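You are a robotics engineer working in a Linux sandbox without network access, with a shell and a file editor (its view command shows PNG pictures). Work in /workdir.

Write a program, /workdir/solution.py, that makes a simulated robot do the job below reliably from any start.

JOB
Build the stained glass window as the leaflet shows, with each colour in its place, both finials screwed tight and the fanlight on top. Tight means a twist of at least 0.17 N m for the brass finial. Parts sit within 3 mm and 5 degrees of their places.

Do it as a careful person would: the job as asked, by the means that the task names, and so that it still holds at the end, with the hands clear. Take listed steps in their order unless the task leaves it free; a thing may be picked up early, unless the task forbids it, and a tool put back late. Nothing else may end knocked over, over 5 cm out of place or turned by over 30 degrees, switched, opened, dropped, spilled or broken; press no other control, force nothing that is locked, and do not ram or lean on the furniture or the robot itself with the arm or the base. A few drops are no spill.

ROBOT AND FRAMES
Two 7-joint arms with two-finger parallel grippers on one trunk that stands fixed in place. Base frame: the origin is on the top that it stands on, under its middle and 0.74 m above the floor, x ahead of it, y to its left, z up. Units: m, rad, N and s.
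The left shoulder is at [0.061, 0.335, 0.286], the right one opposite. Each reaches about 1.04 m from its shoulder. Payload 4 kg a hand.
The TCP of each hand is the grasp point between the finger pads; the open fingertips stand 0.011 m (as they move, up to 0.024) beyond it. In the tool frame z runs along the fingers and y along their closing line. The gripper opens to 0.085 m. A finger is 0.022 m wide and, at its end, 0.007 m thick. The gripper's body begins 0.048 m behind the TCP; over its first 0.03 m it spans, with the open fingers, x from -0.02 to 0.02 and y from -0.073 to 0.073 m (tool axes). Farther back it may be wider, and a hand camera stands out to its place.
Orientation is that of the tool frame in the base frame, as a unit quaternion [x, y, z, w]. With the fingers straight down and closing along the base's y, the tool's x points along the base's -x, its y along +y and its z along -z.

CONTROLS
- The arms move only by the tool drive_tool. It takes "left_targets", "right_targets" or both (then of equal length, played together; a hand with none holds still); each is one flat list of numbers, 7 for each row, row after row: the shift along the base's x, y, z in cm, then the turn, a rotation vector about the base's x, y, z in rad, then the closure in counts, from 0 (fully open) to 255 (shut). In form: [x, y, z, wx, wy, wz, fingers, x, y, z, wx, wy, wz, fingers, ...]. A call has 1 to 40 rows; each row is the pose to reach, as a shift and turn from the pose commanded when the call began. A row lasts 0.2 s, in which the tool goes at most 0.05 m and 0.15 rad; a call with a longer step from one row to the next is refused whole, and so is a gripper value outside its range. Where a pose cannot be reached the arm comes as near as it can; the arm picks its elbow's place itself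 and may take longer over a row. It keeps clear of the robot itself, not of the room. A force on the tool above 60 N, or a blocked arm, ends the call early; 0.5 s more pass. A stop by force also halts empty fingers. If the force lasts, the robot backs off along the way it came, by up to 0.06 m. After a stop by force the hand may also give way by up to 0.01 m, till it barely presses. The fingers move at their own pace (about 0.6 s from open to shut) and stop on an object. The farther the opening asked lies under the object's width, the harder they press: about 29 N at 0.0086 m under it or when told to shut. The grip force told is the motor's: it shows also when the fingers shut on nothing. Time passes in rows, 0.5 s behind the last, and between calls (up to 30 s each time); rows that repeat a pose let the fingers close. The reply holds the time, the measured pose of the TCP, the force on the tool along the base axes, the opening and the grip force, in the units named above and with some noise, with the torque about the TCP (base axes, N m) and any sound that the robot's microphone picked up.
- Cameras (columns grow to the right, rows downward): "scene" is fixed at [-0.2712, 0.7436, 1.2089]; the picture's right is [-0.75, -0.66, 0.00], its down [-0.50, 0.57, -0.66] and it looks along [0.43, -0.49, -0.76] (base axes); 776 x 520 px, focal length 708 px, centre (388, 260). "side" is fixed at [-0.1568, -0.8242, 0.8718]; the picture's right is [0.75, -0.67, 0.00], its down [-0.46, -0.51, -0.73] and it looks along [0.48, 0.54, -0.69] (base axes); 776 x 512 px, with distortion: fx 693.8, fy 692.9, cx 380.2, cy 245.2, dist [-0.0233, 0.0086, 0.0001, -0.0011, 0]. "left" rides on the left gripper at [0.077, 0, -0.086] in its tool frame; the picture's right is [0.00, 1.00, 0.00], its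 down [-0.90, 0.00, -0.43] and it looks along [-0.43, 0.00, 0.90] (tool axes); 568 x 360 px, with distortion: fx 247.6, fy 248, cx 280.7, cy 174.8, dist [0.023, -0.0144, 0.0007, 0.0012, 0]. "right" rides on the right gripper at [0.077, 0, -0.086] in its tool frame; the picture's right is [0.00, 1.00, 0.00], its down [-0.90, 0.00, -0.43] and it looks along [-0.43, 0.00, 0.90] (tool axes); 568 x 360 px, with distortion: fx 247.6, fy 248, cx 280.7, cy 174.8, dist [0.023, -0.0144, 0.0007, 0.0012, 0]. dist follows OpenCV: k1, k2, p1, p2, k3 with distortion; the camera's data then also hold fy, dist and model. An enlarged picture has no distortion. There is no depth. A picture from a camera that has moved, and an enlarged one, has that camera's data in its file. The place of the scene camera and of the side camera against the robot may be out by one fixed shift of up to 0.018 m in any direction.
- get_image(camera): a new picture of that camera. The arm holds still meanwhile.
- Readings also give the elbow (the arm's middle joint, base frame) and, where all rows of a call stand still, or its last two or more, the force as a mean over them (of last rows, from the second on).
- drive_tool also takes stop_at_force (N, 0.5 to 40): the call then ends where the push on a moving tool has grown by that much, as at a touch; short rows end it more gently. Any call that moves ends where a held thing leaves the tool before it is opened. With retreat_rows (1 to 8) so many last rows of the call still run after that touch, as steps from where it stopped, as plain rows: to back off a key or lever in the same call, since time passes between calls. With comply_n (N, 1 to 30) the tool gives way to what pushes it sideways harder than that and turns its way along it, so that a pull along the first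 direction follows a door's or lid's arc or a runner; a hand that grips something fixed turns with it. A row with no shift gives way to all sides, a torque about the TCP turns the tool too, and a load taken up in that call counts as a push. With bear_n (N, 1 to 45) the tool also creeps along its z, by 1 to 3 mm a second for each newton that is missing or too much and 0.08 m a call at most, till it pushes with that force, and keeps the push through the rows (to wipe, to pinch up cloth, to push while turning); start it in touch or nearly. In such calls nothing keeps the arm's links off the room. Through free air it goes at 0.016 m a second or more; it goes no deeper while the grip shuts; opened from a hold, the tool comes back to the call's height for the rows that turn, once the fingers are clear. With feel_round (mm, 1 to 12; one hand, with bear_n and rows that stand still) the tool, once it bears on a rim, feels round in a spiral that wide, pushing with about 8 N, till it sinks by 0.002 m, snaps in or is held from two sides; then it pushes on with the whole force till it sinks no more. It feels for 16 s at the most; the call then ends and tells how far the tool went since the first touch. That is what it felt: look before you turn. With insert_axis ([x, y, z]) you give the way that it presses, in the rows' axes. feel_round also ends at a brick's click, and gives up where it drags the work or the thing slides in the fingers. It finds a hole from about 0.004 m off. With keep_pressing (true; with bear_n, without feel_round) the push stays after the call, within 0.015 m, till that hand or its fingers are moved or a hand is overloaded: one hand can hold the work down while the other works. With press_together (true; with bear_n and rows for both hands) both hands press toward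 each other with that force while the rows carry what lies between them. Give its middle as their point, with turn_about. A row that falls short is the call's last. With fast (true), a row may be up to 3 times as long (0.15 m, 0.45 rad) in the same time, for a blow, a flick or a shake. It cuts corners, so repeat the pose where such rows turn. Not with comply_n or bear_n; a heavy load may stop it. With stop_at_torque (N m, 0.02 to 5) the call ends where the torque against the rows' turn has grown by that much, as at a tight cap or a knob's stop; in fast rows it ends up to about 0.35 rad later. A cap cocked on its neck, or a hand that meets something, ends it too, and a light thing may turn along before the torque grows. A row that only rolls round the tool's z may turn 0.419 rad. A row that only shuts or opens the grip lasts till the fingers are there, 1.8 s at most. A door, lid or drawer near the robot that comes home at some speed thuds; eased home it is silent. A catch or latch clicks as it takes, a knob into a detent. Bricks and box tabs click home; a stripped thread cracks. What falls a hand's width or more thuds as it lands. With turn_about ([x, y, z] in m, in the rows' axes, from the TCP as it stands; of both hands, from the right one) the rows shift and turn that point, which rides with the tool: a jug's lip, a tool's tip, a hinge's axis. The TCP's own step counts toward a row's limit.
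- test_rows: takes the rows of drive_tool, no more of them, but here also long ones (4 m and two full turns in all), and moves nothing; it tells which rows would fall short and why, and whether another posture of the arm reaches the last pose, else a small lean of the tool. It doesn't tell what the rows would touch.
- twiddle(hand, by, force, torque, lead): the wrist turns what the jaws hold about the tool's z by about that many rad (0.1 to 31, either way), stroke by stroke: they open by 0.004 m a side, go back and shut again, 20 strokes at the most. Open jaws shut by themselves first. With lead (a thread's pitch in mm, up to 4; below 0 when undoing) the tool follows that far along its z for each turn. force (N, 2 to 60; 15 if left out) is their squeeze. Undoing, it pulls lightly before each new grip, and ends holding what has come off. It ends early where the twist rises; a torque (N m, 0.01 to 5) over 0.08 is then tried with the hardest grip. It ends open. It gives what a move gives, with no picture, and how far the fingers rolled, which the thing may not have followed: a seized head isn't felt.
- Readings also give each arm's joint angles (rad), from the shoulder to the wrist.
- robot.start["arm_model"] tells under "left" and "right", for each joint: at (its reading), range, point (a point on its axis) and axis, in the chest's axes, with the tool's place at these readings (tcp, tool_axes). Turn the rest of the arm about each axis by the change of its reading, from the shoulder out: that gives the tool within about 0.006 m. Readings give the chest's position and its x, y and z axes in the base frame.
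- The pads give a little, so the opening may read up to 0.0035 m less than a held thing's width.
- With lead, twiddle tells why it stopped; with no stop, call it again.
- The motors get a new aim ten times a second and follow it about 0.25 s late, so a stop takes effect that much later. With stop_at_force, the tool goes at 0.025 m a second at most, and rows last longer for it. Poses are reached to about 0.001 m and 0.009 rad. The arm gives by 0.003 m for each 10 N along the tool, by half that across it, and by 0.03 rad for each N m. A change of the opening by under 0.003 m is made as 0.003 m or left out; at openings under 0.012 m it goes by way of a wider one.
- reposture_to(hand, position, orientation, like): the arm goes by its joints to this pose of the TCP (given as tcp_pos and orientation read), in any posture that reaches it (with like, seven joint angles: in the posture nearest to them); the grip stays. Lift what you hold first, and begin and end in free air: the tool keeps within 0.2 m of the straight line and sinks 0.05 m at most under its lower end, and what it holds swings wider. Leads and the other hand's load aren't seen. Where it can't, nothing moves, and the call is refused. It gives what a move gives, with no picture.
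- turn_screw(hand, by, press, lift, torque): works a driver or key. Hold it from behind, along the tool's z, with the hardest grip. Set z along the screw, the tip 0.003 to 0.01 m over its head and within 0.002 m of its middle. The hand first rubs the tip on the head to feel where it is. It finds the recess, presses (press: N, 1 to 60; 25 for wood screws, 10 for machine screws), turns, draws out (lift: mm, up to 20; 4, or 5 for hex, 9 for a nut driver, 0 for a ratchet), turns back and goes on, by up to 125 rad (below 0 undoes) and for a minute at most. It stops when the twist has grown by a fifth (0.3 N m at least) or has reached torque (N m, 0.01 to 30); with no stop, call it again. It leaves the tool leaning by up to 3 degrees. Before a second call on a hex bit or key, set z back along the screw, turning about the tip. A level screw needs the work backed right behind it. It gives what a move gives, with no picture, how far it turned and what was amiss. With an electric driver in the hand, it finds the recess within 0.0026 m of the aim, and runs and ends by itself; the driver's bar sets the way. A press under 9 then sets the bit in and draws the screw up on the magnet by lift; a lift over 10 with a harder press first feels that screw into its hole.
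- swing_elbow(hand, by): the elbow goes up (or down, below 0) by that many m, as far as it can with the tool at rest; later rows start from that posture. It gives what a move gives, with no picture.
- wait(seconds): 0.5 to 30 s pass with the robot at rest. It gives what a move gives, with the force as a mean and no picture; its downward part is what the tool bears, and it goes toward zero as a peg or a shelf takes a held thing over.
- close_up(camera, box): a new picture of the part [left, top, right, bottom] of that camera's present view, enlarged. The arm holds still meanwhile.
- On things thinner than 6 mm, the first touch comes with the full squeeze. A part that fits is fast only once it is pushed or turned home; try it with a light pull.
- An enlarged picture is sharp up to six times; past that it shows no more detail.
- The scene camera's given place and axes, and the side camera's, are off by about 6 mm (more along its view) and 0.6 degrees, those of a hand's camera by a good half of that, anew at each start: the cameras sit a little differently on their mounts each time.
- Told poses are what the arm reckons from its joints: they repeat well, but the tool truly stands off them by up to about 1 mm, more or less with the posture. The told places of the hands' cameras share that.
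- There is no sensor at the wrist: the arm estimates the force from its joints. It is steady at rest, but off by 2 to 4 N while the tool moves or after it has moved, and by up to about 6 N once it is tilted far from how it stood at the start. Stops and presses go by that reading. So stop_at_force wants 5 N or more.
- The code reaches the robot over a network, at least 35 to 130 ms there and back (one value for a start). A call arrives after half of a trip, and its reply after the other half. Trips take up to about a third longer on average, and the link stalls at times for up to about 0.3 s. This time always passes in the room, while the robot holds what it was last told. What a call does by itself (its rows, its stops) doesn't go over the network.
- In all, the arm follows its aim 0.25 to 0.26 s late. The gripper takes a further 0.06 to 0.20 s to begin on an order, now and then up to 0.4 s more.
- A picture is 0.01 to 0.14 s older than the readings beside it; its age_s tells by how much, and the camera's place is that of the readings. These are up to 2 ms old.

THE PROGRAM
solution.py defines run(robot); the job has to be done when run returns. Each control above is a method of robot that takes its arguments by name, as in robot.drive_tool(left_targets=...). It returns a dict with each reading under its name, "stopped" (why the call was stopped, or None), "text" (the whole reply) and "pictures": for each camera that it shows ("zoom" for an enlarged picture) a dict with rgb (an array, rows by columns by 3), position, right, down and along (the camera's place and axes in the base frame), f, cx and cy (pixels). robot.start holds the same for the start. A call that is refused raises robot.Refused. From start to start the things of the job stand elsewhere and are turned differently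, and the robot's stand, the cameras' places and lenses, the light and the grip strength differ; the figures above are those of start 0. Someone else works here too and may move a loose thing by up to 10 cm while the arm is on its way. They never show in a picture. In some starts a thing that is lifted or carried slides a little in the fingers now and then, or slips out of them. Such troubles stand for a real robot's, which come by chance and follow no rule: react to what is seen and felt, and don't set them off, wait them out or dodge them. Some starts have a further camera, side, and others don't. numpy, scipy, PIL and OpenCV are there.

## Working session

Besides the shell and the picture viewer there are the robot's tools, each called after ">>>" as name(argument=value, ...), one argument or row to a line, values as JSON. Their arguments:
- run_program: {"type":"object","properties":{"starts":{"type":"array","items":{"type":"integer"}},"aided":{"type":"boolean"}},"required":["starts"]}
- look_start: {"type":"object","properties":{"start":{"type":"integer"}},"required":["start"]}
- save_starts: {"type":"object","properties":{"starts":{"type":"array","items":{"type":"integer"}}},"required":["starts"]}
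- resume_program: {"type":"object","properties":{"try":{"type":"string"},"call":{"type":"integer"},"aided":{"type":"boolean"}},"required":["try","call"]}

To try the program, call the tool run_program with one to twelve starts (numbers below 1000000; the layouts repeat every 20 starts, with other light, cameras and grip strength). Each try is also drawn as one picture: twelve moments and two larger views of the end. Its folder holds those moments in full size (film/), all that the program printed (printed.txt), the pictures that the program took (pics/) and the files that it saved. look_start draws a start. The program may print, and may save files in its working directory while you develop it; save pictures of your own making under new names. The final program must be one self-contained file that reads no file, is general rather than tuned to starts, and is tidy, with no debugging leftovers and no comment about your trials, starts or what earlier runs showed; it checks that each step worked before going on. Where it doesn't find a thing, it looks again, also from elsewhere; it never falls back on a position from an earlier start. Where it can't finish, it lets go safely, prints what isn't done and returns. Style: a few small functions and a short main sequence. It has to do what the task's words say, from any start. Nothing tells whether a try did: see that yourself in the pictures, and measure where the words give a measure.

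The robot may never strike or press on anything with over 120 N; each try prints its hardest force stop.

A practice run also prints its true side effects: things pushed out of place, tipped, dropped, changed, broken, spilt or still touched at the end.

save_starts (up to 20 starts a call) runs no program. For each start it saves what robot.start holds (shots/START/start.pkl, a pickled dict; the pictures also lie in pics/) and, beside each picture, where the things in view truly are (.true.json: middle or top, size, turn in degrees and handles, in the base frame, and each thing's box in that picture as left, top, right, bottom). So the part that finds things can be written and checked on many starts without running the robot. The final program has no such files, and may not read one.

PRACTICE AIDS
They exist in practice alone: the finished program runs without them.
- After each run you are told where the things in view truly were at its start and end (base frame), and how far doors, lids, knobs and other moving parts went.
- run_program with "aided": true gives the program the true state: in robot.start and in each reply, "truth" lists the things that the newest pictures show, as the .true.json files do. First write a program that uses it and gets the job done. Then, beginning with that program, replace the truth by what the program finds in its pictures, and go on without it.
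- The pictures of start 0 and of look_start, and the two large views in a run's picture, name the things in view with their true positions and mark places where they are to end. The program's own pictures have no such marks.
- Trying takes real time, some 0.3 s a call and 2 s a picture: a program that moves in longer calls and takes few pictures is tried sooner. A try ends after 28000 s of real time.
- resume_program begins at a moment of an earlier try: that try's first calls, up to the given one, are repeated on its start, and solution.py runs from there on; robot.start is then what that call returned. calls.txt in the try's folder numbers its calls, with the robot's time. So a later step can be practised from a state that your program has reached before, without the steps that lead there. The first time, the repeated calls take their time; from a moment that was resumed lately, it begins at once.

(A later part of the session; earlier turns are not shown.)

View /workdir/tmp/m2.png

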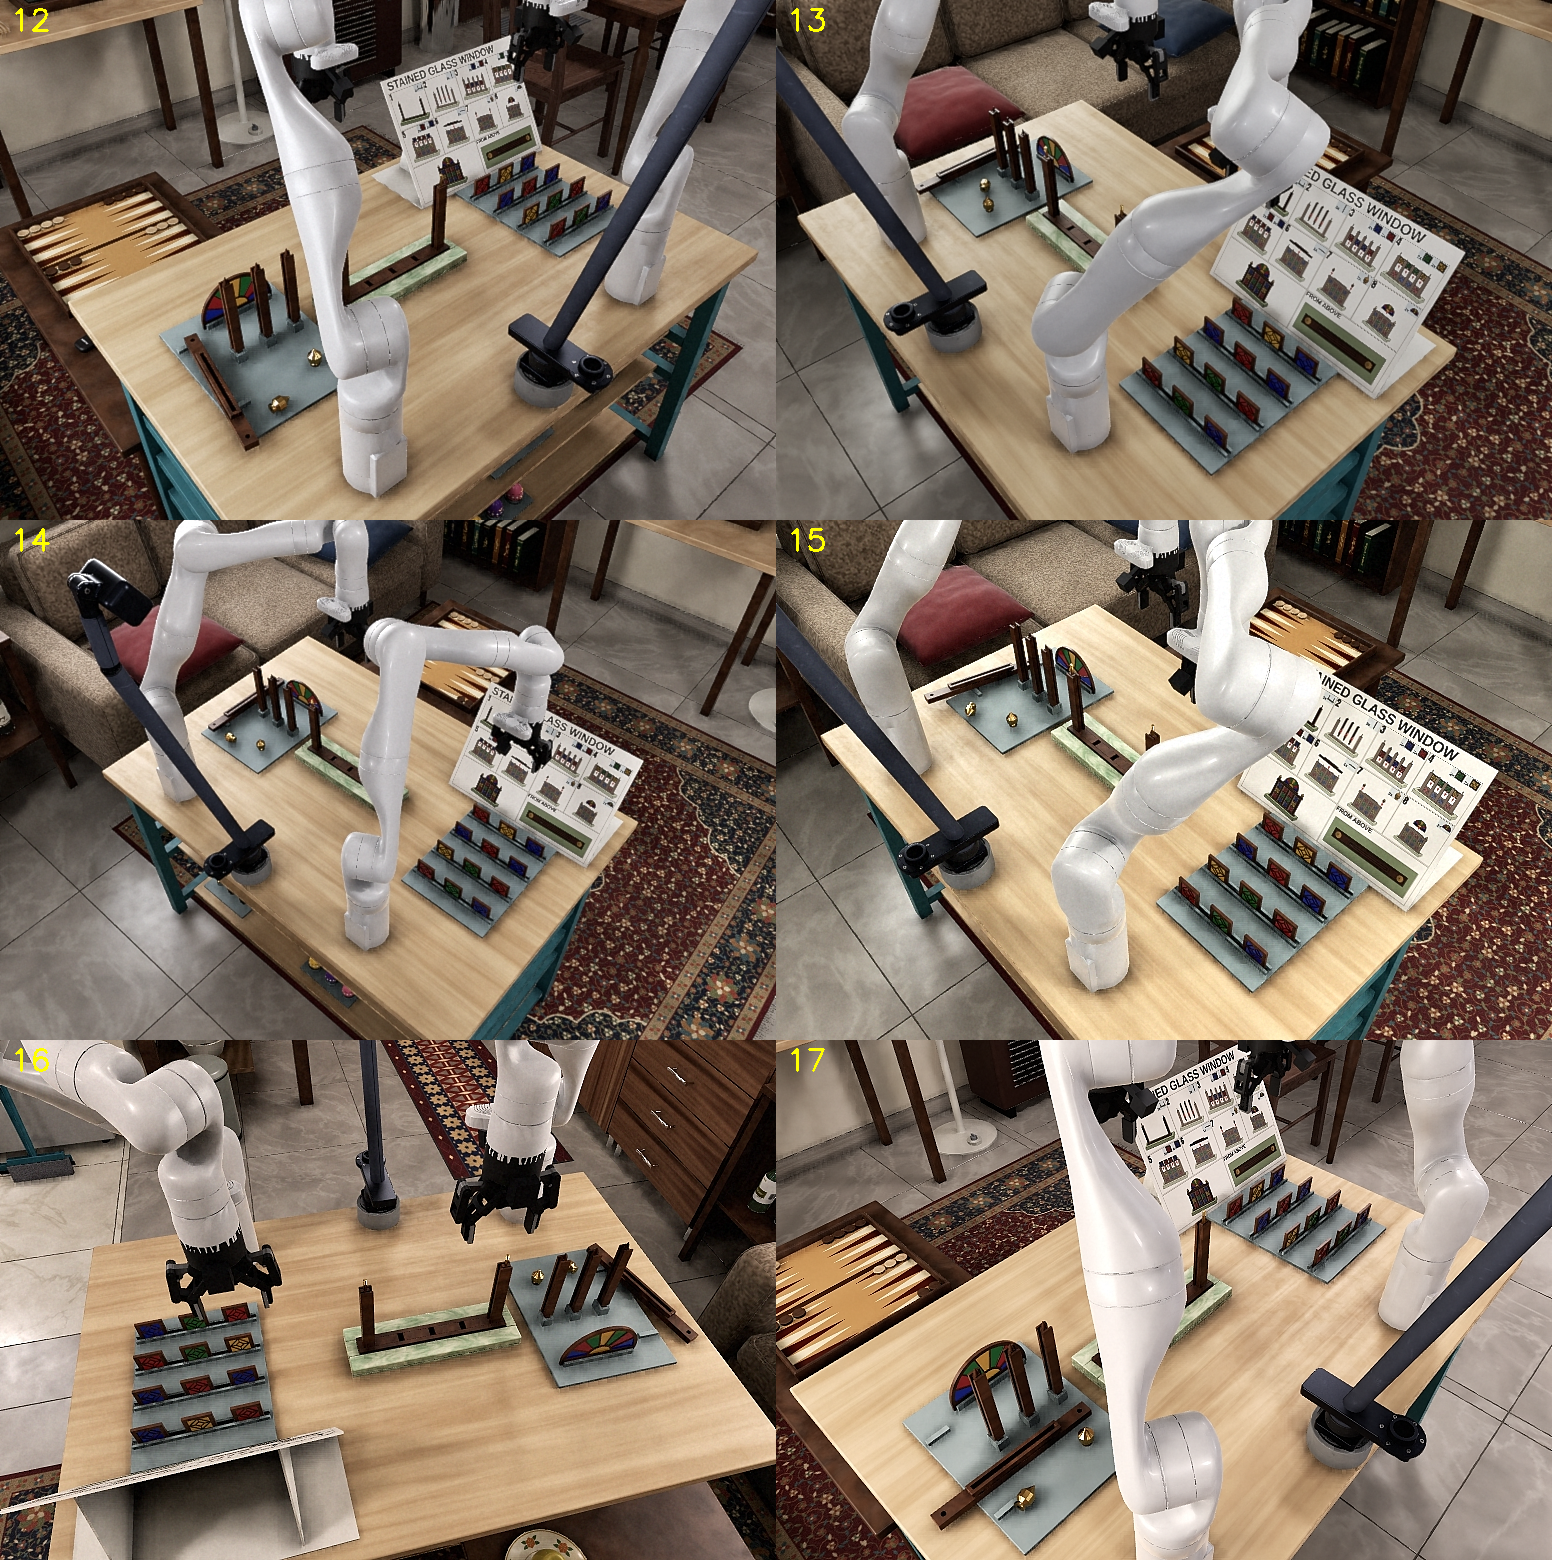

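```bash
cd /workdir; cat > solution.py <<'EOF'
import numpy as np
from scipy.spatial.transform import Rotation as Rot

def run(robot):
    st = robot.start
    r = robot.close_up(camera="scene", box=[335, 0, 505, 190])
    r = robot.close_up(camera="scene", box=[160, 270, 370, 500])
    r = robot.close_up(camera="side", box=[430, 90, 730, 350])
    cur = {h: np.array(st[h + "_tcp_pos"]) for h in ("left", "right")}
    def mv(h, p, rot=(0,0,0), g=0):
        d = np.array(p) - cur[h]
        n = int(max(np.linalg.norm(d) / 0.04, np.linalg.norm(rot)/0.12)) + 1
        rows = []
        for i in range(1, n + 1):
            rows += list(d * 100 * i / n) + list(np.array(rot)*i/n) + [g]
        r = robot.drive_tool(**{h + "_targets": [float(x) for x in rows]})
        cur[h] = np.array(p)
        print(r["text"]); print(r.keys(), list(r["pictures"]))
        if "truth" in r: print([(t["name"], t) for t in r["truth"] if "pane" not in t["name"]])
        return r
    mv("right", [0.308, -0.72, 0.40])
    mv("right", [0.40, -0.35, 0.40])
    robot.get_image(camera="right")
    mv("left", [0.42, 0.32, 0.30])
    r = robot.get_image(camera="left")
    print(r["text"])
    if "truth" in r: print([(t["name"], t) for t in r["truth"] if "pane" not in t["name"]])
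    mv("left", [0.3, 0.32, 0.30])
    robot.get_image(camera="left")
    mv("left", [0.36, 0.03, 0.30])
    robot.get_image(camera="left")
    r=robot.close_up(camera="left", box=[142, 60, 426, 240])
    print({k:v for k,v in r["pictures"]["zoom"].items() if k!="rgb"}, r["pictures"]["zoom"]["rgb"].shape)
    mv("right", [0.30, -0.35, 0.25], rot=(0,-0.7,0))
    robot.get_image(camera="right")
    r=robot.close_up(camera="right", box=[142, 60, 426, 240])
EOF
```

```text
(no output)
```

>>> run_program(
  starts=[0],
  aided=true,
)

```text
start 0: the program ran to its end; ended at 20 s after 16 calls; force stops 0; side effects: none; picture: runs/002_start0/film.png
truly, at the start (base frame, m): orosi window frame middle [0.391, 0.028, 0.103], turned -90.0 degrees; grooved bar middle [0.39, 0.37, 0.102], turned -90.0 degrees; grooved bar middle [0.39, 0.31, 0.102], turned -90.0 degrees; grooved bar middle [0.39, 0.25, 0.102], turned -90.0 degrees; red pane middle [0.405, -0.42, 0.033], turned -90.0 degrees; blue pane middle [0.405, -0.5, 0.033], turned -90.0 degrees; blue pane middle [0.48, -0.5, 0.033], turned -90.0 degrees; red pane middle [0.48, -0.34, 0.033], turned -90.0 degrees; yellow pane middle [0.33, -0.34, 0.033], turned -90.0 degrees; green pane middle [0.255, -0.42, 0.033], turned -90.0 degrees; green pane middle [0.33, -0.42, 0.033], turned -90.0 degrees; yellow pane middle [0.48, -0.42, 0.033], turned -90.0 degrees; blue pane middle [0.405, -0.34, 0.033], turned -90.0 degrees; red pane middle [0.255, -0.34, 0.033], turned -90.0 degrees; red pane middle [0.33, -0.5, 0.033], turned -90.0 degrees; blue pane middle [0.254, -0.5, 0.033], turned -90.0 degrees
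truly, at the end (base frame, m): orosi window frame middle [0.391, 0.028, 0.103], turned -90.0 degrees; grooved bar middle [0.39, 0.37, 0.102], turned -90.0 degrees; grooved bar middle [0.39, 0.31, 0.102], turned -90.0 degrees; grooved bar middle [0.39, 0.25, 0.102], turned -90.0 degrees; red pane middle [0.405, -0.42, 0.033], turned -90.0 degrees; blue pane middle [0.405, -0.5, 0.033], turned -90.0 degrees; blue pane middle [0.48, -0.5, 0.033], turned -90.0 degrees; red pane middle [0.48, -0.34, 0.033], turned -90.0 degrees; yellow pane middle [0.33, -0.34, 0.033], turned -90.0 degrees; green pane middle [0.255, -0.42, 0.033], turned -90.0 degrees; green pane middle [0.33, -0.42, 0.033], turned -90.0 degrees; yellow pane middle [0.48, -0.42, 0.033], turned -90.0 degrees; blue pane middle [0.405, -0.34, 0.033], turned -90.0 degrees; red pane middle [0.255, -0.34, 0.033], turned -90.0 degrees; red pane middle [0.33, -0.5, 0.033], turned -90.0 degrees; blue pane middle [0.254, -0.5, 0.033], turned -90.0 degrees
ar', {'name': 'grooved bar', 'centre': [0.39, 0.25, 0.102], 'size': [0.018, 0.018, 0.187], 'yaw': -90.0, 'tilt': 0, 'foot_top_z': [0.008, 0.195]})]
{'position': array([0.2836, 0.0312, 0.3866]), 'right': array([ 3.0e-04,  1.0e+00, -1.2e-03]), 'down': array([9.030e-01, 3.000e-04, 4.296e-01]), 'along': array([ 0.4296, -0.0011, -0.903 ]), 'f': 493.9, 'cx': 277.9, 'cy': 227.7, 'age_s': 0.047} (357, 568, 3)
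time: 20.2
left_tcp_pos: [0.3602, 0.0307, 0.3009]
left_orientation: [0.0, 1.0, 0.0, 0.0]
left_ft_force: [0.9, -0.8, -0.3]
left_ft_torque: [0.07, 0.15, 0.18]
left_grip_width: 0.0852
left_grip_force: 0.0
left_joint angles: [-1.765, -0.412, -2.187, 1.517, -0.339, 1.389, 2.742]
left_elbow: [0.0781, 0.1571, 0.669]
right_tcp_pos: [0.3118, -0.3498, 0.2678]
right_orientation: [0.0, 0.953, -0.001, 0.303]
right_ft_force: [1.7, 1.1, -0.7]
right_ft_torque: [-0.02, 0.14, -0.08]
right_grip_width: 0.0852
right_grip_force: 0.0
right_joint angles: [2.316, 0.565, 3.054, 2.527, -0.642, 0.801, -2.035]
right_elbow: [-0.0799, -0.1521, 0.641]
right hand out of reach, approached as far as the arm can: row 6 (row 6: joint 3, 4 at its end (1 is at the shoulder); short by 0.021 m and 0.087 rad)
right joints allow a turn about the tool's z of: [1.047, -5.061]
chest position: [0.0, -0.0, 0.2858]
chest axes: [[1.0, 0.0, 0.0], [0.0, 1.0, 0.0], [0.0, 0.0, 1.0]]
dict_keys(['stopped', 'text', 'time', 'left_tcp_pos', 'left_orientation', 'left_ft_force', 'left_ft_torque', 'left_grip_width', 'left_grip_force', 'left_joint angles', 'left_elbow', 'right_tcp_pos', 'right_orientation', 'right_ft_force', 'right_ft_torque', 'right_grip_width', 'right_grip_force', 'right_joint angles', 'right_elbow', 'right hand out of reach, approached as far as the arm can', "right joints allow a turn about the tool's z of", 'chest position', 'chest axes', 'truth', 'pictures']) []
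[('orosi window frame', {'name': 'orosi window frame', 'centre': [0.391, 0.028, 0.103], 'size': [0.33, 0.1, 0.206], 'yaw': -90.0, 'tilt': 0, 'foot_top_z': [0.0, 0.206]}), ('grooved bar', {'name': 'grooved bar', 'centre': [0.39, 0.37, 0.102], 'size': [0.018, 0.018, 0.187], 'yaw': -90.0, 'tilt': 0, 'foot_top_z': [0.008, 0.195]}), ('grooved bar', {'name': 'grooved bar', 'centre': [0.39, 0.31, 0.102], 'size': [0.018, 0.018, 0.187], 'yaw': -90.0, 'tilt': 0, 'foot_top_z': [0.008, 0.195]}), ('grooved bar', {'name': 'grooved bar', 'centre': [0.39, 0.25, 0.102], 'size': [0.018, 0.018, 0.187], 'yaw': -90.0, 'tilt': 0, 'foot_top_z': [0.008, 0.195]})]
```

```bash
cd /workdir; ls runs/002_start0 runs/002_start0/pics; cat runs/002_start0/calls.txt | cut -c1-200; head -30 runs/002_start0/printed.txt | cut -c1-400; python3 -c "
import cv2,glob
for f in sorted(glob.glob('runs/002_start0/pics/*.png')): print(f,cv2.imread(f).shape)"
```

```text
runs/002_start0:
calls.txt
film
film.png
pics
printed.txt
solution.py

runs/002_start0/pics:
000_left.json
000_left.png
000_right.json
000_right.png
000_scene.json
000_scene.png
000_side.json
000_side.png
001_zoom.json
001_zoom.png
002_zoom.json
002_zoom.png
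003_zoom.json
003_zoom.png
007_right.json
007_right.png
009_left.json
009_left.png
012_left.json
012_left.png
014_left.json
014_left.png
015_zoom.json
015_zoom.png
018_right.json
018_right.png
019_zoom.json
019_zoom.png
1 0.1 s close_up
2 0.2 s close_up
3 0.3 s close_up
4 1.7 s drive_tool
5 5.4 s drive_tool
6 5.4 s get_image
7 8.2 s drive_tool
8 8.2 s get_image
9 11.1 s drive_tool
10 11.1 s get_image
11 14.1 s drive_tool
12 14.1 s get_image
13 14.2 s close_up
14 20.2 s drive_tool
15 20.3 s get_image
16 20.4 s close_up
time: 1.7
left_tcp_pos: [0.5367, 0.0851, 0.3059]
left_orientation: [0.0, 1.0, 0.0, 0.0]
left_ft_force: [0.1, 0.0, 0.0]
left_ft_torque: [0.0, 0.01, 0.0]
left_grip_width: 0.0852
left_grip_force: 0.0
left_joint angles: [0.229, 0.607, -0.489, 1.086, 0.272, 1.51, 2.484]
left_elbow: [0.2931, 0.2819, 0.633]
right_tcp_pos: [0.308, -0.7198, 0.3998]
right_orientation: [0.002, 1.0, -0.001, 0.0]
right_ft_force: [-0.9, 1.6, 0.1]
right_ft_torque: [-0.2, -0.1, 0.04]
right_grip_width: 0.0852
right_grip_force: 0.0
right_joint angles: [-1.196, 0.38, -0.318, 1.105, 0.119, 1.67, -2.232]
right_elbow: [0.1111, -0.4759, 0.6771]
right joints allow a turn about the tool's z of: [0.873, -5.934]
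chest position: [0.0, -0.0, 0.2858]
chest axes: [[1.0, 0.0, 0.0], [0.0, 1.0, 0.0001], [0.0, -0.0001, 1.0]]
dict_keys(['stopped', 'text', 'time', 'left_tcp_pos', 'left_orientation', 'left_ft_force', 'left_ft_torque', 'left_grip_width', 'left_grip_force', 'left_joint angles', 'left_elbow', 'right_tcp_pos', 'right_orientation', 'right_ft_force', 'right_ft_torque', 'right_grip_width', 'right_grip_force', 'right_joint angles', 'right_elbow', "right joints allow a turn about the tool's z of", 'chest position
[('orosi window frame', {'name': 'orosi window frame', 'centre': [0.391, 0.028, 0.103], 'size': [0.33, 0.1, 0.206], 'yaw': -90.0, 'tilt': 0, 'foot_top_z': [0.0, 0.206]}), ('grooved bar', {'name': 'grooved bar', 'centre': [0.39, 0.37, 0.102], 'size': [0.018, 0.018, 0.187], 'yaw': -90.0, 'tilt': 0, 'foot_top_z': [0.008, 0.195]}), ('grooved bar', {'name': 'grooved bar', 'centre': [0.39, 0.31, 0.102],
time: 5.4
left_tcp_pos: [0.5366, 0.0852, 0.306]
left_orientation: [0.0, 1.0, 0.0, 0.0]
left_ft_force: [0.1, 0.1, 0.0]
left_ft_torque: [-0.01, 0.01, 0.0]
left_grip_width: 0.0852
left_grip_force: 0.1
left_joint angles: [0.229, 0.607, -0.489, 1.086, 0.272, 1.51, 2.484]
runs/002_start0/pics/000_left.png (360, 568, 3)
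runs/002_start0/pics/000_right.png (360, 568, 3)
runs/002_start0/pics/000_scene.png (520, 776, 3)
runs/002_start0/pics/000_side.png (512, 776, 3)
runs/002_start0/pics/001_zoom.png (520, 776, 3)
runs/002_start0/pics/002_zoom.png (520, 776, 3)
runs/002_start0/pics/003_zoom.png (513, 776, 3)
runs/002_start0/pics/007_right.png (360, 568, 3)
runs/002_start0/pics/009_left.png (360, 568, 3)
runs/002_start0/pics/012_left.png (360, 568, 3)
runs/002_start0/pics/014_left.png (360, 568, 3)
runs/002_start0/pics/015_zoom.png (357, 568, 3)
runs/002_start0/pics/018_right.png (360, 568, 3)
runs/002_start0/pics/019_zoom.png (357, 568, 3)
```

```bash
cd /workdir; cat > mont.py <<'EOF'
import sys,cv2,numpy as np
# usage: mont.py out cols scale files...
out,cols,sc=sys.argv[1],int(sys.argv[2]),float(sys.argv[3])
ims=[]
for f in sys.argv[4:]:
    im=cv2.imread(f); im=cv2.resize(im,None,fx=sc,fy=sc,interpolation=cv2.INTER_CUBIC if sc>1 else cv2.INTER_AREA)
    cv2.putText(im,f.split('/')[-1][:-4],(5,15),0,0.5,(0,255,255),1); ims.append(im)
H=max(i.shape[0] for i in ims);W=max(i.shape[1] for i in ims)
rows=(len(ims)+cols-1)//cols
M=np.zeros((rows*H,cols*W,3),np.uint8)
for k,i in enumerate(ims): M[k//cols*H:k//cols*H+i.shape[0],k%cols*W:k%cols*W+i.shape[1]]=i
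cv2.imwrite(out,M)
EOF
P=runs/002_start0/pics; python3 mont.py tmp/a.png 2 1 $P/001_zoom.png $P/002_zoom.png $P/003_zoom.png; python3 mont.py tmp/b.png 2 1.3 $P/007* $P/009*g $P/012*g $P/014*g $P/015*g $P/018*g $P/019*g 2>&1 | tail -1;  python3 mont.py tmp/b.png 2 1.3 $P/007*g $P/009*g $P/012*g $P/014*g $P/015*g $P/018*g $P/019*g
```

```text
(no output)
```

View /workdir/tmp/a.png

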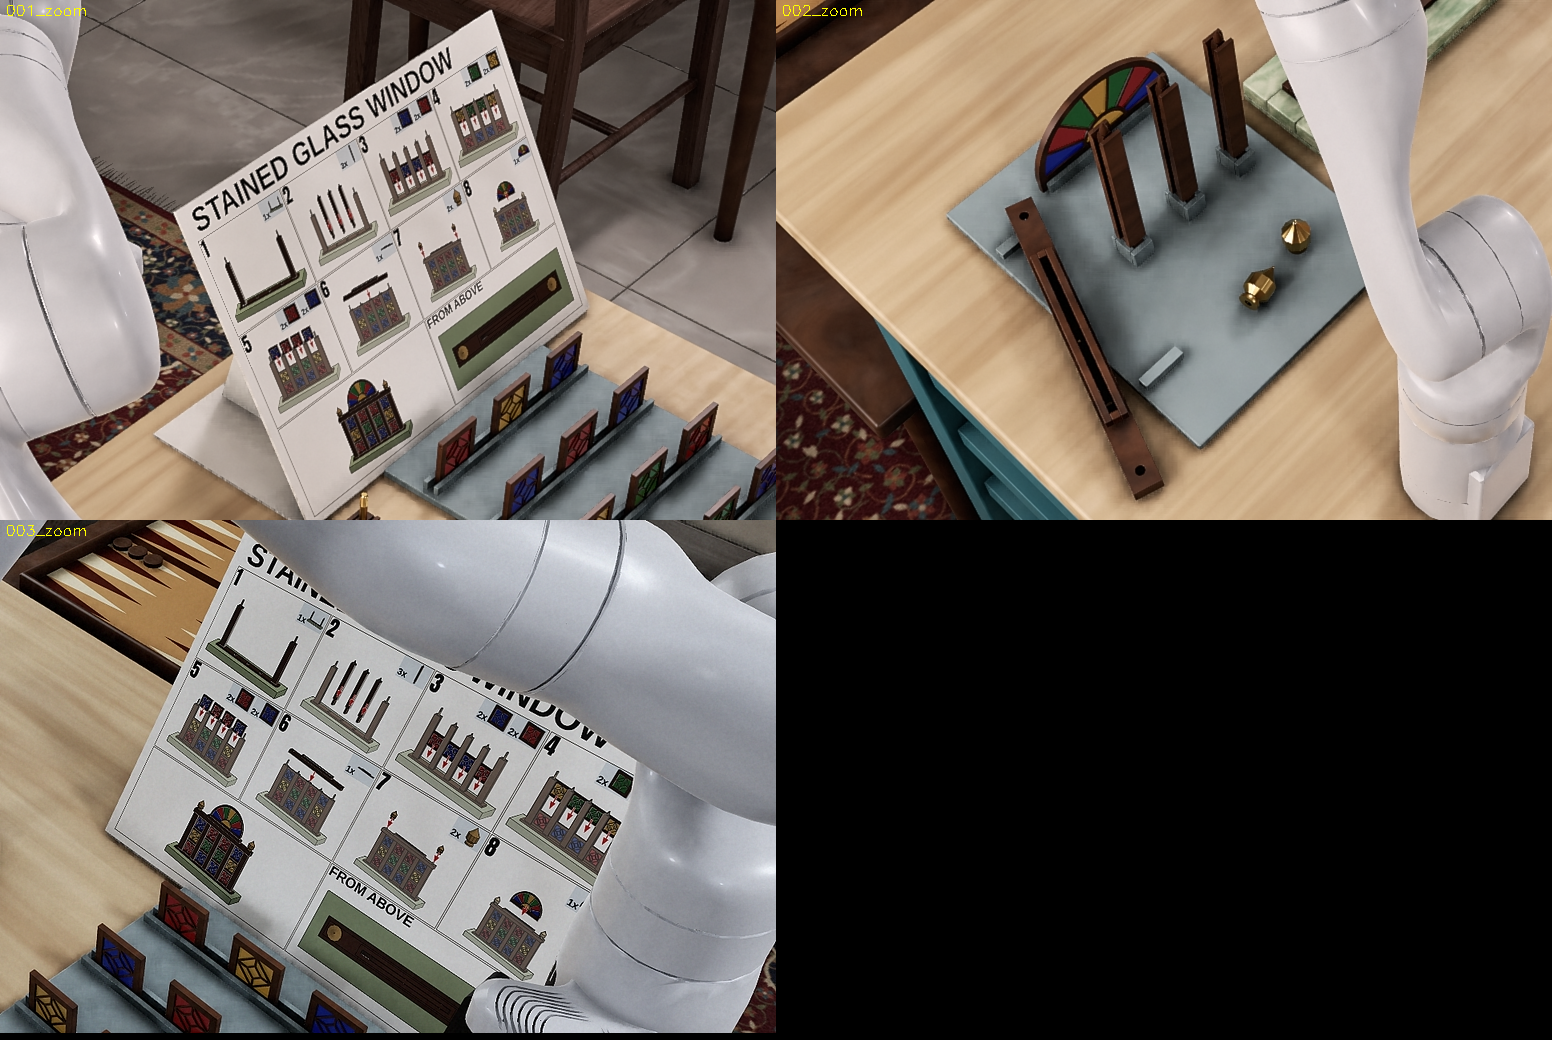

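View /workdir/tmp/b.png

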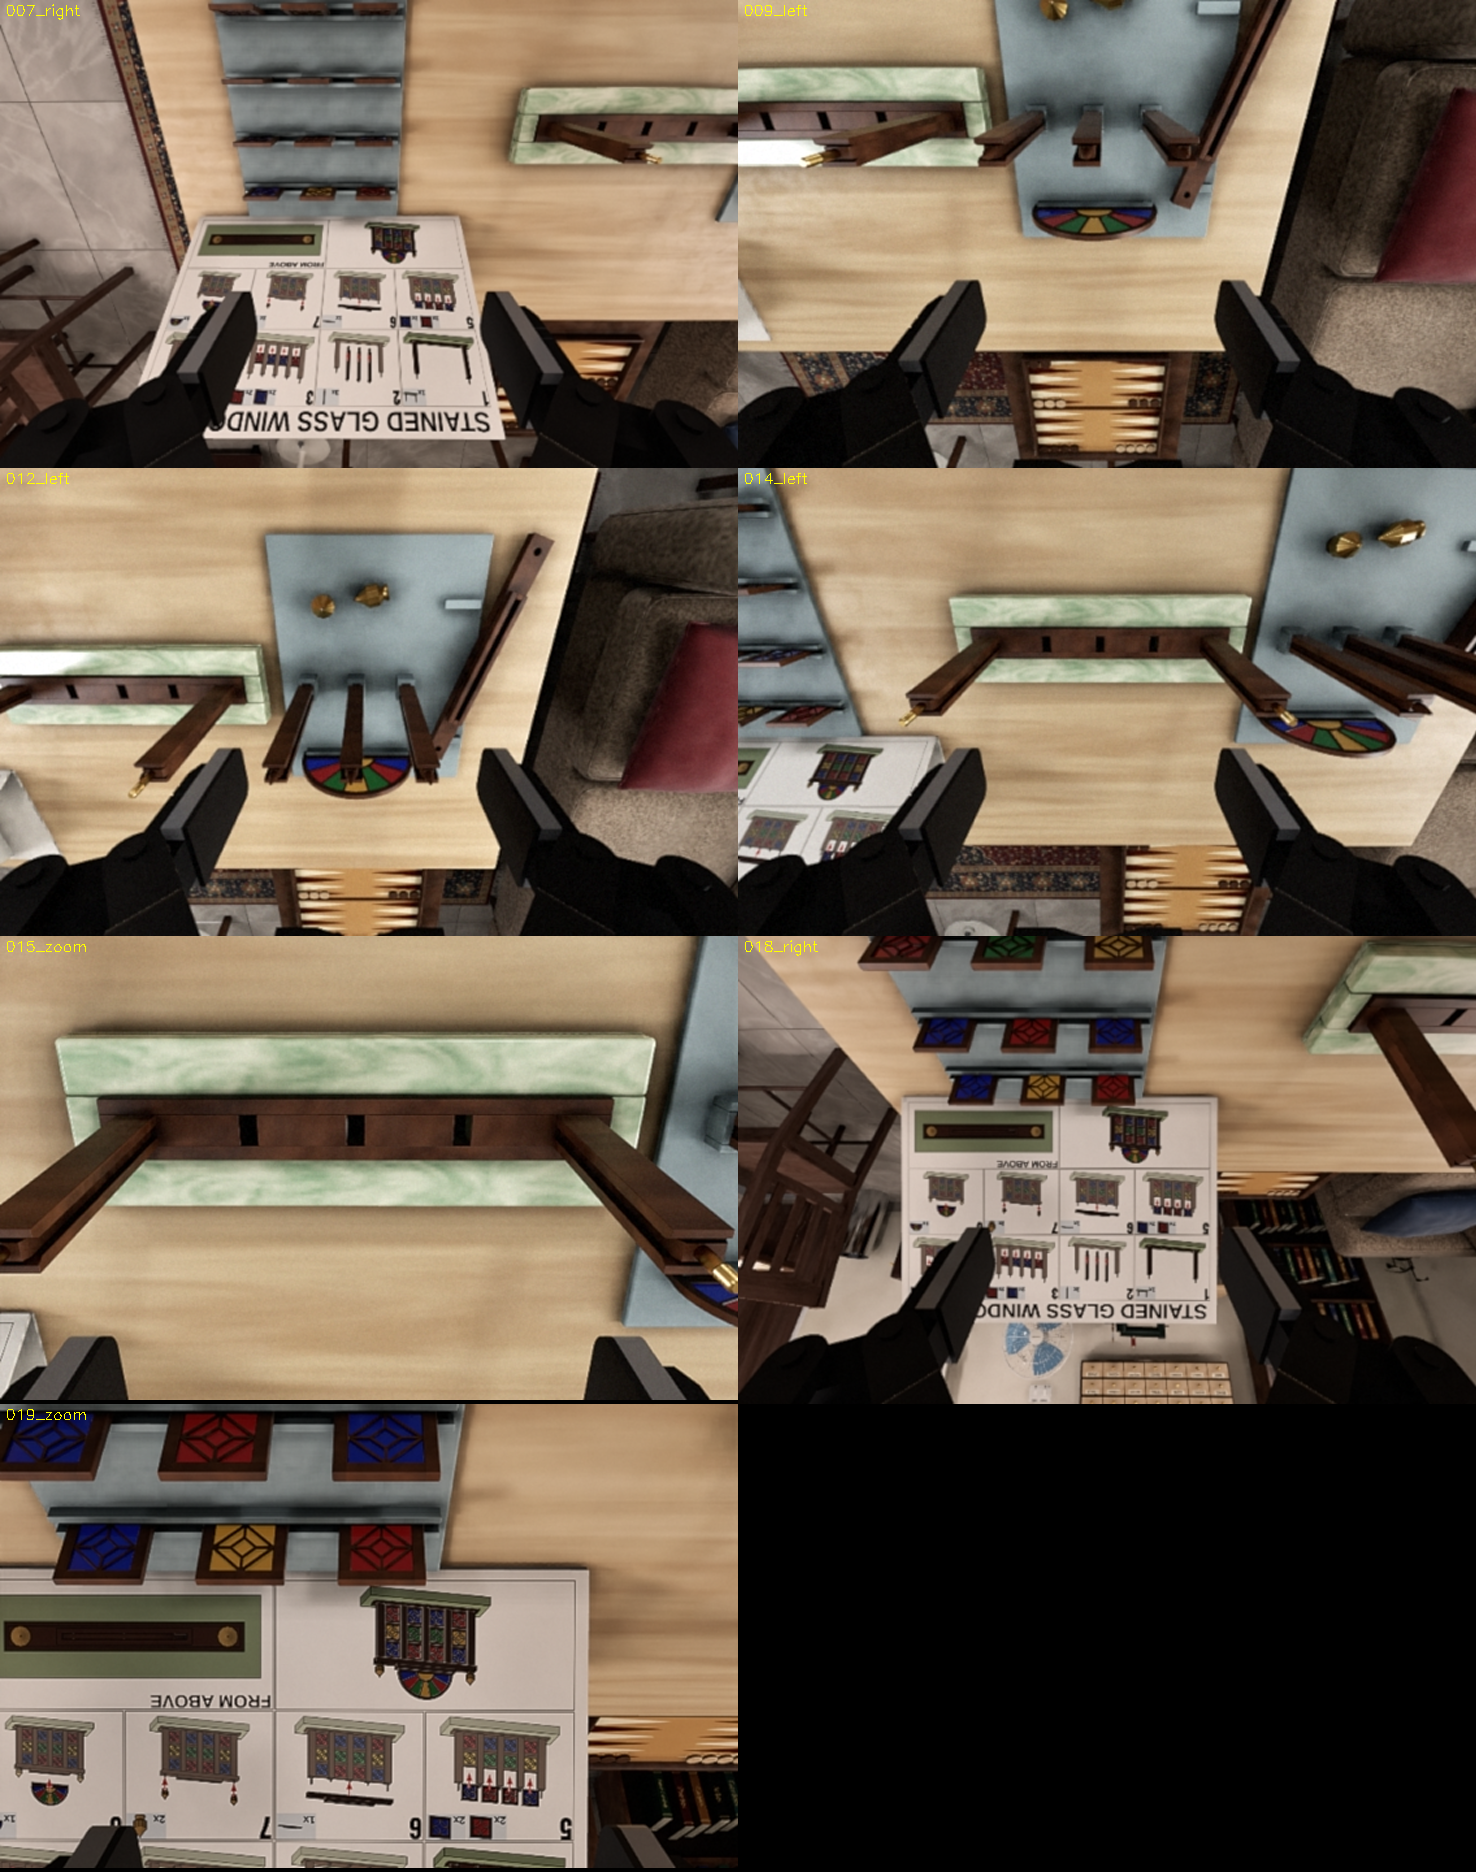

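```bash
cd /workdir; mkdir -p exp; cat > exp/base.py <<'EOF'
import numpy as np, cv2, pickle
from scipy.spatial.transform import Rotation as Rot

def tool(yaw=0.0, pitch=0.0, roll=0.0):
    """Fingers down, turned by yaw about the vertical; pitch>0 leans the fingers away from the camera side."""
    return (Rot.from_euler("z", yaw, degrees=True) * Rot.from_euler("y", -pitch, degrees=True) * Rot.from_euler("x", roll, degrees=True) * Rot.from_quat([0, 1, 0, 0])).as_matrix()

CAM_P = np.array([0.0765, 0, -0.0857])
CAM_R = np.array([[0, -0.9031, -0.4294], [1, 0, 0], [0, -0.4294, 0.9031]])
LOG = []
class Hand:
    def __init__(s, robot, name):
        s.robot, s.name = robot, name
        s.read(robot.start); s.cp, s.cR = s.p.copy(), s.R.copy(); s.g = 0 if s.w > 0.08 else 255
    def read(s, r):
        s.r = r
        s.p = np.array(r[s.name + "_tcp_pos"], float); s.R = Rot.from_quat(r[s.name + "_orientation"]).as_matrix()
        s.f = np.array(r[s.name + "_ft_force"]); s.w = r[s.name + "_grip_width"]; s.q = np.array(r[s.name+"_joint angles"])
    def show(s, tag=""):
        r = s.r
        print(tag, s.name, "t", r["time"], "p", s.p, "err mm", np.round((s.p - s.cp) * 1e3, 1), "rot", np.round(Rot.from_matrix(s.R @ s.cR.T).as_rotvec(), 3), "F", s.f, "T", r[s.name + "_ft_torque"], "w", s.w, r[s.name + "_grip_force"], "q", s.q, "stopped", r["stopped"])
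        for l in r["text"].split("\n"):
            if not l.startswith(("time", "left_", "right_", "chest", "left joints", "right joints")): print("    >>", l)
    def move(s, p=None, R=None, g=None, v=0.04, hold=0, **kw):
        p = s.cp if p is None else np.array(p, float); R = s.cR if R is None else R
        g = s.g if g is None else g
        d = p - s.cp; w = Rot.from_matrix(R @ s.cR.T).as_rotvec()
        n = int(max(np.linalg.norm(d) / v, np.linalg.norm(w) / 0.13)) + 1
        rows = []
        for i in list(range(1, n + 1)) + [n] * hold:
            rows += list(d * 100 * i / n) + list(w * i / n) + [g]
        r = s.robot.drive_tool(**{s.name + "_targets": [float(x) for x in rows]}, **kw)
        s.cp, s.cR, s.g = p, R, g
        s.read(r); s.show("move")
        if r["stopped"] or "out of reach" in r["text"] or kw: s.cp, s.cR = s.p.copy(), s.R.copy()
        return r
    def pic(s, tag=""):
        r = s.robot.get_image(camera=s.name); s.read(r); s.last = r["pictures"][s.name]
        LOG.append(dict(tag=tag, hand=s.name, p=s.p, R=s.R, w=s.w, q=s.q, pic=s.last)); return s.last
    def cam(s):
        return s.p + s.R @ CAM_P, s.R @ CAM_R
    def zoom(s, X, k=6, tag=""):
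        c, Rc = s.cam(); x = Rc.T @ (np.array(X) - c)
        u, v = 280.7 + 247.6 * x[0] / x[2], 174.8 + 248 * x[1] / x[2]
        w, h = 568 / k / 2, 360 / k / 2
        u, v = np.clip(u, w, 568 - w), np.clip(v, h, 360 - h)
        r = s.robot.close_up(camera=s.name, box=[float(u - w), float(v - h), float(u + w), float(v + h)]); s.read(r)
        LOG.append(dict(tag=tag, hand=s.name, p=s.p, R=s.R, w=s.w, q=s.q, box=[u-w,v-h,u+w,v+h], pic=r["pictures"]["zoom"])); return r["pictures"]["zoom"]
    def aim(s, X, R, dist=0.2, up=12):
        """Put X at dist from the camera, up degrees above its axis."""
        Rc = R @ CAM_R
        d = Rc @ np.array([0, -np.sin(np.radians(up)), np.cos(np.radians(up))])
        return np.array(X) - dist * d - R @ CAM_P
def ezoom(robot, cam, X, k=6, tag=""):
    p = robot.start["pictures"][cam] if cam in robot.start["pictures"] else robot.get_image(camera=cam)["pictures"][cam]
    x = np.array([p["right"], p["down"], p["along"]]) @ (np.array(X) - p["position"])
    H, W = p["rgb"].shape[:2]
    u, v = p["cx"] + p["f"] * x[0] / x[2], p["cy"] + p["f"] * x[1] / x[2]
    w, h = W / k / 2, H / k / 2
    u, v = np.clip(u, w, W - w), np.clip(v, h, H - h)
    r = robot.close_up(camera=cam, box=[float(u - w), float(v - h), float(u + w), float(v + h)])
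    LOG.append(dict(tag=tag, hand=cam, pic=r["pictures"]["zoom"]))
def dump():
    pickle.dump(LOG, open("log.pkl", "wb"))
EOF
cat > exp/e1.py <<'EOF'
def run(robot):
    L, Rr = Hand(robot, "left"), Hand(robot, "right")
    L.move([0.42, 0.028, 0.30], tool()); L.pic("frame")
    for y in (-0.092, 0.028, 0.148):
        L.move([0.42, y, 0.27]); L.pic()
        L.zoom([0.391, y, 0.2 if y != 0.028 else 0.03], 4 if y != 0.028 else 6, "top")
    L.move([0.44, 0.31, 0.27]); L.pic(); L.zoom([0.39, 0.31, 0.19], 5, "bartop"); L.zoom([0.39, 0.31, 0.02], 6, "barfoot")
    L.move([0.44, 0.25, 0.27]); L.pic(); L.zoom([0.39, 0.31, 0.19], 5, "bartop")
    L.move([0.44, 0.25, 0.32])
    L.move([0.39, 0.10, 0.32], tool(90)); L.pic()
    L.move([0.39, 0.10, 0.27], tool(90)); L.pic(); L.zoom([0.391, 0.148, 0.19], 5, "post"); L.zoom([0.39, 0.25, 0.19], 5, "bar")
    L.move([0.39, 0.10, 0.32], tool(90))
    L.move([0.35, 0.28, 0.32], tool(0))
    L.move([0.30, 0.28, 0.28], tool(0))
    L.move([0.28, 0.28, 0.12], tool(0)); L.pic(); L.zoom([0.27, 0.28, 0.02], 3, "fin")
    L.move([0.30, 0.28, 0.30], tool(0))
    L.move([0.40, 0.44, 0.30], tool(0)); L.pic(); L.zoom([0.36, 0.46, 0.02], 2, "rail")
    L.move([0.45, 0.30, 0.35], tool(0))
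    Rr.move([0.308, -0.72, 0.40]); Rr.move([0.35, -0.35, 0.40], tool())
    Rr.move([0.30, -0.42, 0.14], tool()); Rr.pic(); Rr.zoom([0.33, -0.42, 0.033], 4, "pane")
    Rr.move([0.33, -0.20, 0.30], tool())
    Rr.move([0.28, -0.05, 0.30], tool())
    dump()
EOF
cat exp/base.py exp/e1.py > solution.py
cat > vlog.py <<'EOF'
import sys,pickle,cv2,numpy as np
# vlog.py run out cols scale [indices]
L=pickle.load(open(sys.argv[1]+'/log.pkl','rb'))
out,cols,sc=sys.argv[2],int(sys.argv[3]),float(sys.argv[4])
idx=[int(a) for a in sys.argv[5:]] or range(len(L))
ims=[]
for i in idx:
    im=L[i]['pic']['rgb'][:,:,::-1]
    im=(255*(im/255.)**0.7).astype(np.uint8)
    s=sc*568/im.shape[1]
    im=cv2.resize(im,None,fx=s,fy=s,interpolation=cv2.INTER_CUBIC if s>1 else cv2.INTER_AREA)
    cv2.putText(im,f"{i} {L[i]['hand']} {L[i]['tag']}",(5,15),0,0.5,(0,255,255),1); ims.append(im)
H=max(i.shape[0] for i in ims);W=max(i.shape[1] for i in ims)
rows=(len(ims)+cols-1)//cols
M=np.zeros((rows*H,cols*W,3),np.uint8)
for k,i in enumerate(ims): M[k//cols*H:k//cols*H+i.shape[0],k%cols*W:k%cols*W+i.shape[1]]=i
cv2.imwrite(out,M); print(len(L))
EOF
```

```text
(no output)
```

>>> run_program(
  starts=[0],
  aided=true,
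)

```text
start 0: the program crashed; ended at 2 s after 2 calls; force stops 0; side effects: none; picture: runs/003_start0/film.png
truly, at the start (base frame, m): orosi window frame middle [0.391, 0.028, 0.103], turned -90.0 degrees; grooved bar middle [0.39, 0.37, 0.102], turned -90.0 degrees; grooved bar middle [0.39, 0.31, 0.102], turned -90.0 degrees; grooved bar middle [0.39, 0.25, 0.102], turned -90.0 degrees; red pane middle [0.405, -0.42, 0.033], turned -90.0 degrees; blue pane middle [0.405, -0.5, 0.033], turned -90.0 degrees; blue pane middle [0.48, -0.5, 0.033], turned -90.0 degrees; red pane middle [0.48, -0.34, 0.033], turned -90.0 degrees; yellow pane middle [0.33, -0.34, 0.033], turned -90.0 degrees; green pane middle [0.255, -0.42, 0.033], turned -90.0 degrees; green pane middle [0.33, -0.42, 0.033], turned -90.0 degrees; yellow pane middle [0.48, -0.42, 0.033], turned -90.0 degrees; blue pane middle [0.405, -0.34, 0.033], turned -90.0 degrees; red pane middle [0.255, -0.34, 0.033], turned -90.0 degrees; red pane middle [0.33, -0.5, 0.033], turned -90.0 degrees; blue pane middle [0.254, -0.5, 0.033], turned -90.0 degrees
truly, at the end (base frame, m): orosi window frame middle [0.391, 0.028, 0.103], turned -90.0 degrees; grooved bar middle [0.39, 0.37, 0.102], turned -90.0 degrees; grooved bar middle [0.39, 0.31, 0.102], turned -90.0 degrees; grooved bar middle [0.39, 0.25, 0.102], turned -90.0 degrees; red pane middle [0.405, -0.42, 0.033], turned -90.0 degrees; blue pane middle [0.405, -0.5, 0.033], turned -90.0 degrees; blue pane middle [0.48, -0.5, 0.033], turned -90.0 degrees; red pane middle [0.48, -0.34, 0.033], turned -90.0 degrees; yellow pane middle [0.33, -0.34, 0.033], turned -90.0 degrees; green pane middle [0.255, -0.42, 0.033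], turned -90.0 degrees; green pane middle [0.33, -0.42, 0.033], turned -90.0 degrees; yellow pane middle [0.48, -0.42, 0.033], turned -90.0 degrees; blue pane middle [0.405, -0.34, 0.033], turned -90.0 degrees; red pane middle [0.255, -0.34, 0.033], turned -90.0 degrees; red pane middle [0.33, -0.5, 0.033], turned -90.0 degrees; blue pane middle [0.254, -0.5, 0.033], turned -90.0 degrees
move left t 1.6 p [0.4192 0.0279 0.3004] err mm [-0.8 -0.1  0.4] rot [ 0.    -0.002  0.   ] F [ 1.7 -1.1  0.6] T [0.02, 0.23, -0.26] w 0.0852 0.2 q [ 0.356  0.449 -0.541  1.37   0.232  1.386  2.246] stopped None
Traceback (most recent call last):
  File "solution.py", line 67, in run
    L.move([0.42, 0.028, 0.30], tool()); L.pic("frame")
                                         ~~~~~^^^^^^^^^
  File "solution.py", line 38, in pic
    r = s.robot.get_image(camera=s.name); s.read(r); s.last = r["pictures"][s.name]
                                          ~~~~~~^^^
  File "solution.py", line 17, in read
    s.p = np.array(r[s.name + "_tcp_pos"], float); s.R = Rot.from_quat(r[s.name + "_orientation"]).as_matrix()
                   ~^^^^^^^^^^^^^^^^^^^^^
KeyError: 'left_tcp_pos'
```

```bash
cd /workdir; sed -i 's/camera=s.name); s.read(r); s.last/camera=s.name); s.last/; s/float(v + h)\]); s.read(r)/float(v + h)])/' exp/base.py; echo '    print("\n"*30)' >> exp/base.py; cat exp/base.py exp/e1.py > solution.py
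```

```text
(no output)
```

>>> run_program(
  starts=[0],
  aided=true,
)

```text
start 0: the program ran to its end; ended at 44 s after 43 calls; force stops 0; side effects: none; picture: runs/004_start0/film.png
truly, at the start (base frame, m): orosi window frame middle [0.391, 0.028, 0.103], turned -90.0 degrees; grooved bar middle [0.39, 0.37, 0.102], turned -90.0 degrees; grooved bar middle [0.39, 0.31, 0.102], turned -90.0 degrees; grooved bar middle [0.39, 0.25, 0.102], turned -90.0 degrees; red pane middle [0.405, -0.42, 0.033], turned -90.0 degrees; blue pane middle [0.405, -0.5, 0.033], turned -90.0 degrees; blue pane middle [0.48, -0.5, 0.033], turned -90.0 degrees; red pane middle [0.48, -0.34, 0.033], turned -90.0 degrees; yellow pane middle [0.33, -0.34, 0.033], turned -90.0 degrees; green pane middle [0.255, -0.42, 0.033], turned -90.0 degrees; green pane middle [0.33, -0.42, 0.033], turned -90.0 degrees; yellow pane middle [0.48, -0.42, 0.033], turned -90.0 degrees; blue pane middle [0.405, -0.34, 0.033], turned -90.0 degrees; red pane middle [0.255, -0.34, 0.033], turned -90.0 degrees; red pane middle [0.33, -0.5, 0.033], turned -90.0 degrees; blue pane middle [0.254, -0.5, 0.033], turned -90.0 degrees
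truly, at the end (base frame, m): orosi window frame middle [0.391, 0.028, 0.103], turned -90.0 degrees; grooved bar middle [0.39, 0.37, 0.102], turned -90.0 degrees; grooved bar middle [0.39, 0.31, 0.102], turned -90.0 degrees; grooved bar middle [0.39, 0.25, 0.102], turned -90.0 degrees; red pane middle [0.405, -0.42, 0.033], turned -90.0 degrees; blue pane middle [0.405, -0.5, 0.033], turned -90.0 degrees; blue pane middle [0.48, -0.5, 0.033], turned -90.0 degrees; red pane middle [0.48, -0.34, 0.033], turned -90.0 degrees; yellow pane middle [0.33, -0.34, 0.033], turned -90.0 degrees; green pane middle [0.255, -0.42, 0.033], turned -90.0 degrees; green pane middle [0.33, -0.42, 0.033], turned -90.0 degrees; yellow pane middle [0.48, -0.42, 0.033], turned -90.0 degrees; blue pane middle [0.405, -0.34, 0.033], turned -90.0 degrees; red pane middle [0.255, -0.34, 0.033], turned -90.0 degrees; red pane middle [0.33, -0.5, 0.033], turned -90.0 degrees; blue pane middle [0.254, -0.5, 0.033], turned -90.0 degrees
003] F [ 2.2 -0.7 -0.5] T [0.15, 0.41, -0.04] w 0.0852 0.0 q [ 0.314  0.251 -0.377  1.543  0.093  1.367  0.869] stopped None
move left t 20.6 p [0.3506 0.2805 0.3204] err mm [0.6 0.5 0.4] rot [-0.004 -0.004  0.   ] F [ 1.5 -1.5  0. ] T [0.18, 0.22, -0.09] w 0.0852 0.0 q [-0.147 -0.019 -0.298  1.836 -0.009  1.321  2.991] stopped None
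move left t 21.6 p [0.3004 0.2805 0.2798] err mm [ 0.4  0.5 -0.2] rot [-0.002 -0.004  0.004] F [ 1.2 -1.2  0.9] T [0.21, 0.28, -0.11] w 0.0852 0.0 q [-0.141 -0.113 -0.297  2.053 -0.037  1.194  2.998] stopped None
move left t 23.3 p [0.2801 0.28   0.1205] err mm [0.1 0.  0.5] rot [-0.002 -0.002  0.004] F [ 2.  -0.2 -0.2] T [0.04, 0.32, 0.01] w 0.0852 0.1 q [-0.066  0.176 -0.319  2.445  0.106  0.531  2.8  ] stopped None
move left t 25.0 p [0.2999 0.2808 0.3006] err mm [-0.1  0.8  0.6] rot [-0.004 -0.004  0.004] F [ 0.5 -0.4 -0.1] T [-0.12, 0.08, -0.13] w 0.0852 0.1 q [-0.14  -0.134 -0.284  1.997 -0.042  1.269  3.007] stopped None
move left t 28.4 p [0.4001 0.4403 0.2998] err mm [ 0.1  0.3 -0.2] rot [-0.004 -0.002  0.004] F [ 1.2 -0.6  0.1] T [0.0, 0.12, -0.03] w 0.0852 0.0 q [ 1.716 -0.487  1.58   1.765  0.492  1.395  2.909] stopped None
move left t 30.0 p [0.4503 0.3    0.3502] err mm [0.3 0.  0.2] rot [0.002 0.    0.004] F [ 1.1 -1.5  0.2] T [0.0, 0.17, -0.18] w 0.0852 0.0 q [ 2.238 -0.49   1.662  1.534  0.49   1.562  2.569] stopped None
move right t 31.4 p [ 0.3082 -0.7198  0.4002] err mm [0.2 0.2 0.2] rot [-0.    -0.002  0.   ] F [ 1.5  1.3 -0.1] T [-0.1, 0.23, 0.02] w 0.0852 0.1 q [-1.196  0.38  -0.316  1.105  0.119  1.67  -2.232] stopped None
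move right t 34.7 p [ 0.3503 -0.3504  0.3998] err mm [ 0.3 -0.4 -0.2] rot [-0.002  0.    -0.004] F [2.3 1.5 0.8] T [-0.19, 0.34, -0.02] w 0.0852 0.1 q [-0.719 -0.049 -0.599  1.6   -0.026  1.581 -3.025] stopped None
move right t 36.6 p [ 0.3003 -0.4208  0.1399] err mm [ 0.3 -0.8 -0.1] rot [ 0.002  0.    -0.002] F [-0.2  1.3  0.8] T [-0.03, -0.12, 0.11] w 0.0852 0.0 q [-0.855  0.206 -0.56   2.32   0.178  0.654 -2.981] stopped None
move right t 43.0 p [ 0.3302 -0.2001  0.3003] err mm [ 0.2 -0.1  0.3] rot [-0.006 -0.002 -0.002] F [ 0.4  1.3 -0.7] T [-0.06, -0.03, -0.02] w 0.0852 0.1 q [ 1.663  0.696  2.054  1.909 -0.6    1.593 -2.653] stopped None
move right t 44.4 p [ 0.2797 -0.0504  0.3001] err mm [-0.3 -0.4  0.1] rot [-0.008 -0.004 -0.004] F [0.4 0.6 0. ] T [0.11, -0.04, -0.02] w 0.0852 0.0 q [ 1.871  0.904  2.042  1.765 -0.798  1.801 -2.99 ] stopped None
```

```bash
cd /workdir; sed -i '$d' exp/base.py; echo '    print("\n"*3000)' >> exp/base.py; python3 vlog.py runs/004_start0 tmp/a.png 3 1 1 2 3 4 5 6 7 8 9 11 14 15;python3 vlog.py runs/004_start0 tmp/b.png 3 1 13 16 17 18 19 20 21
```

```text
22
22
```

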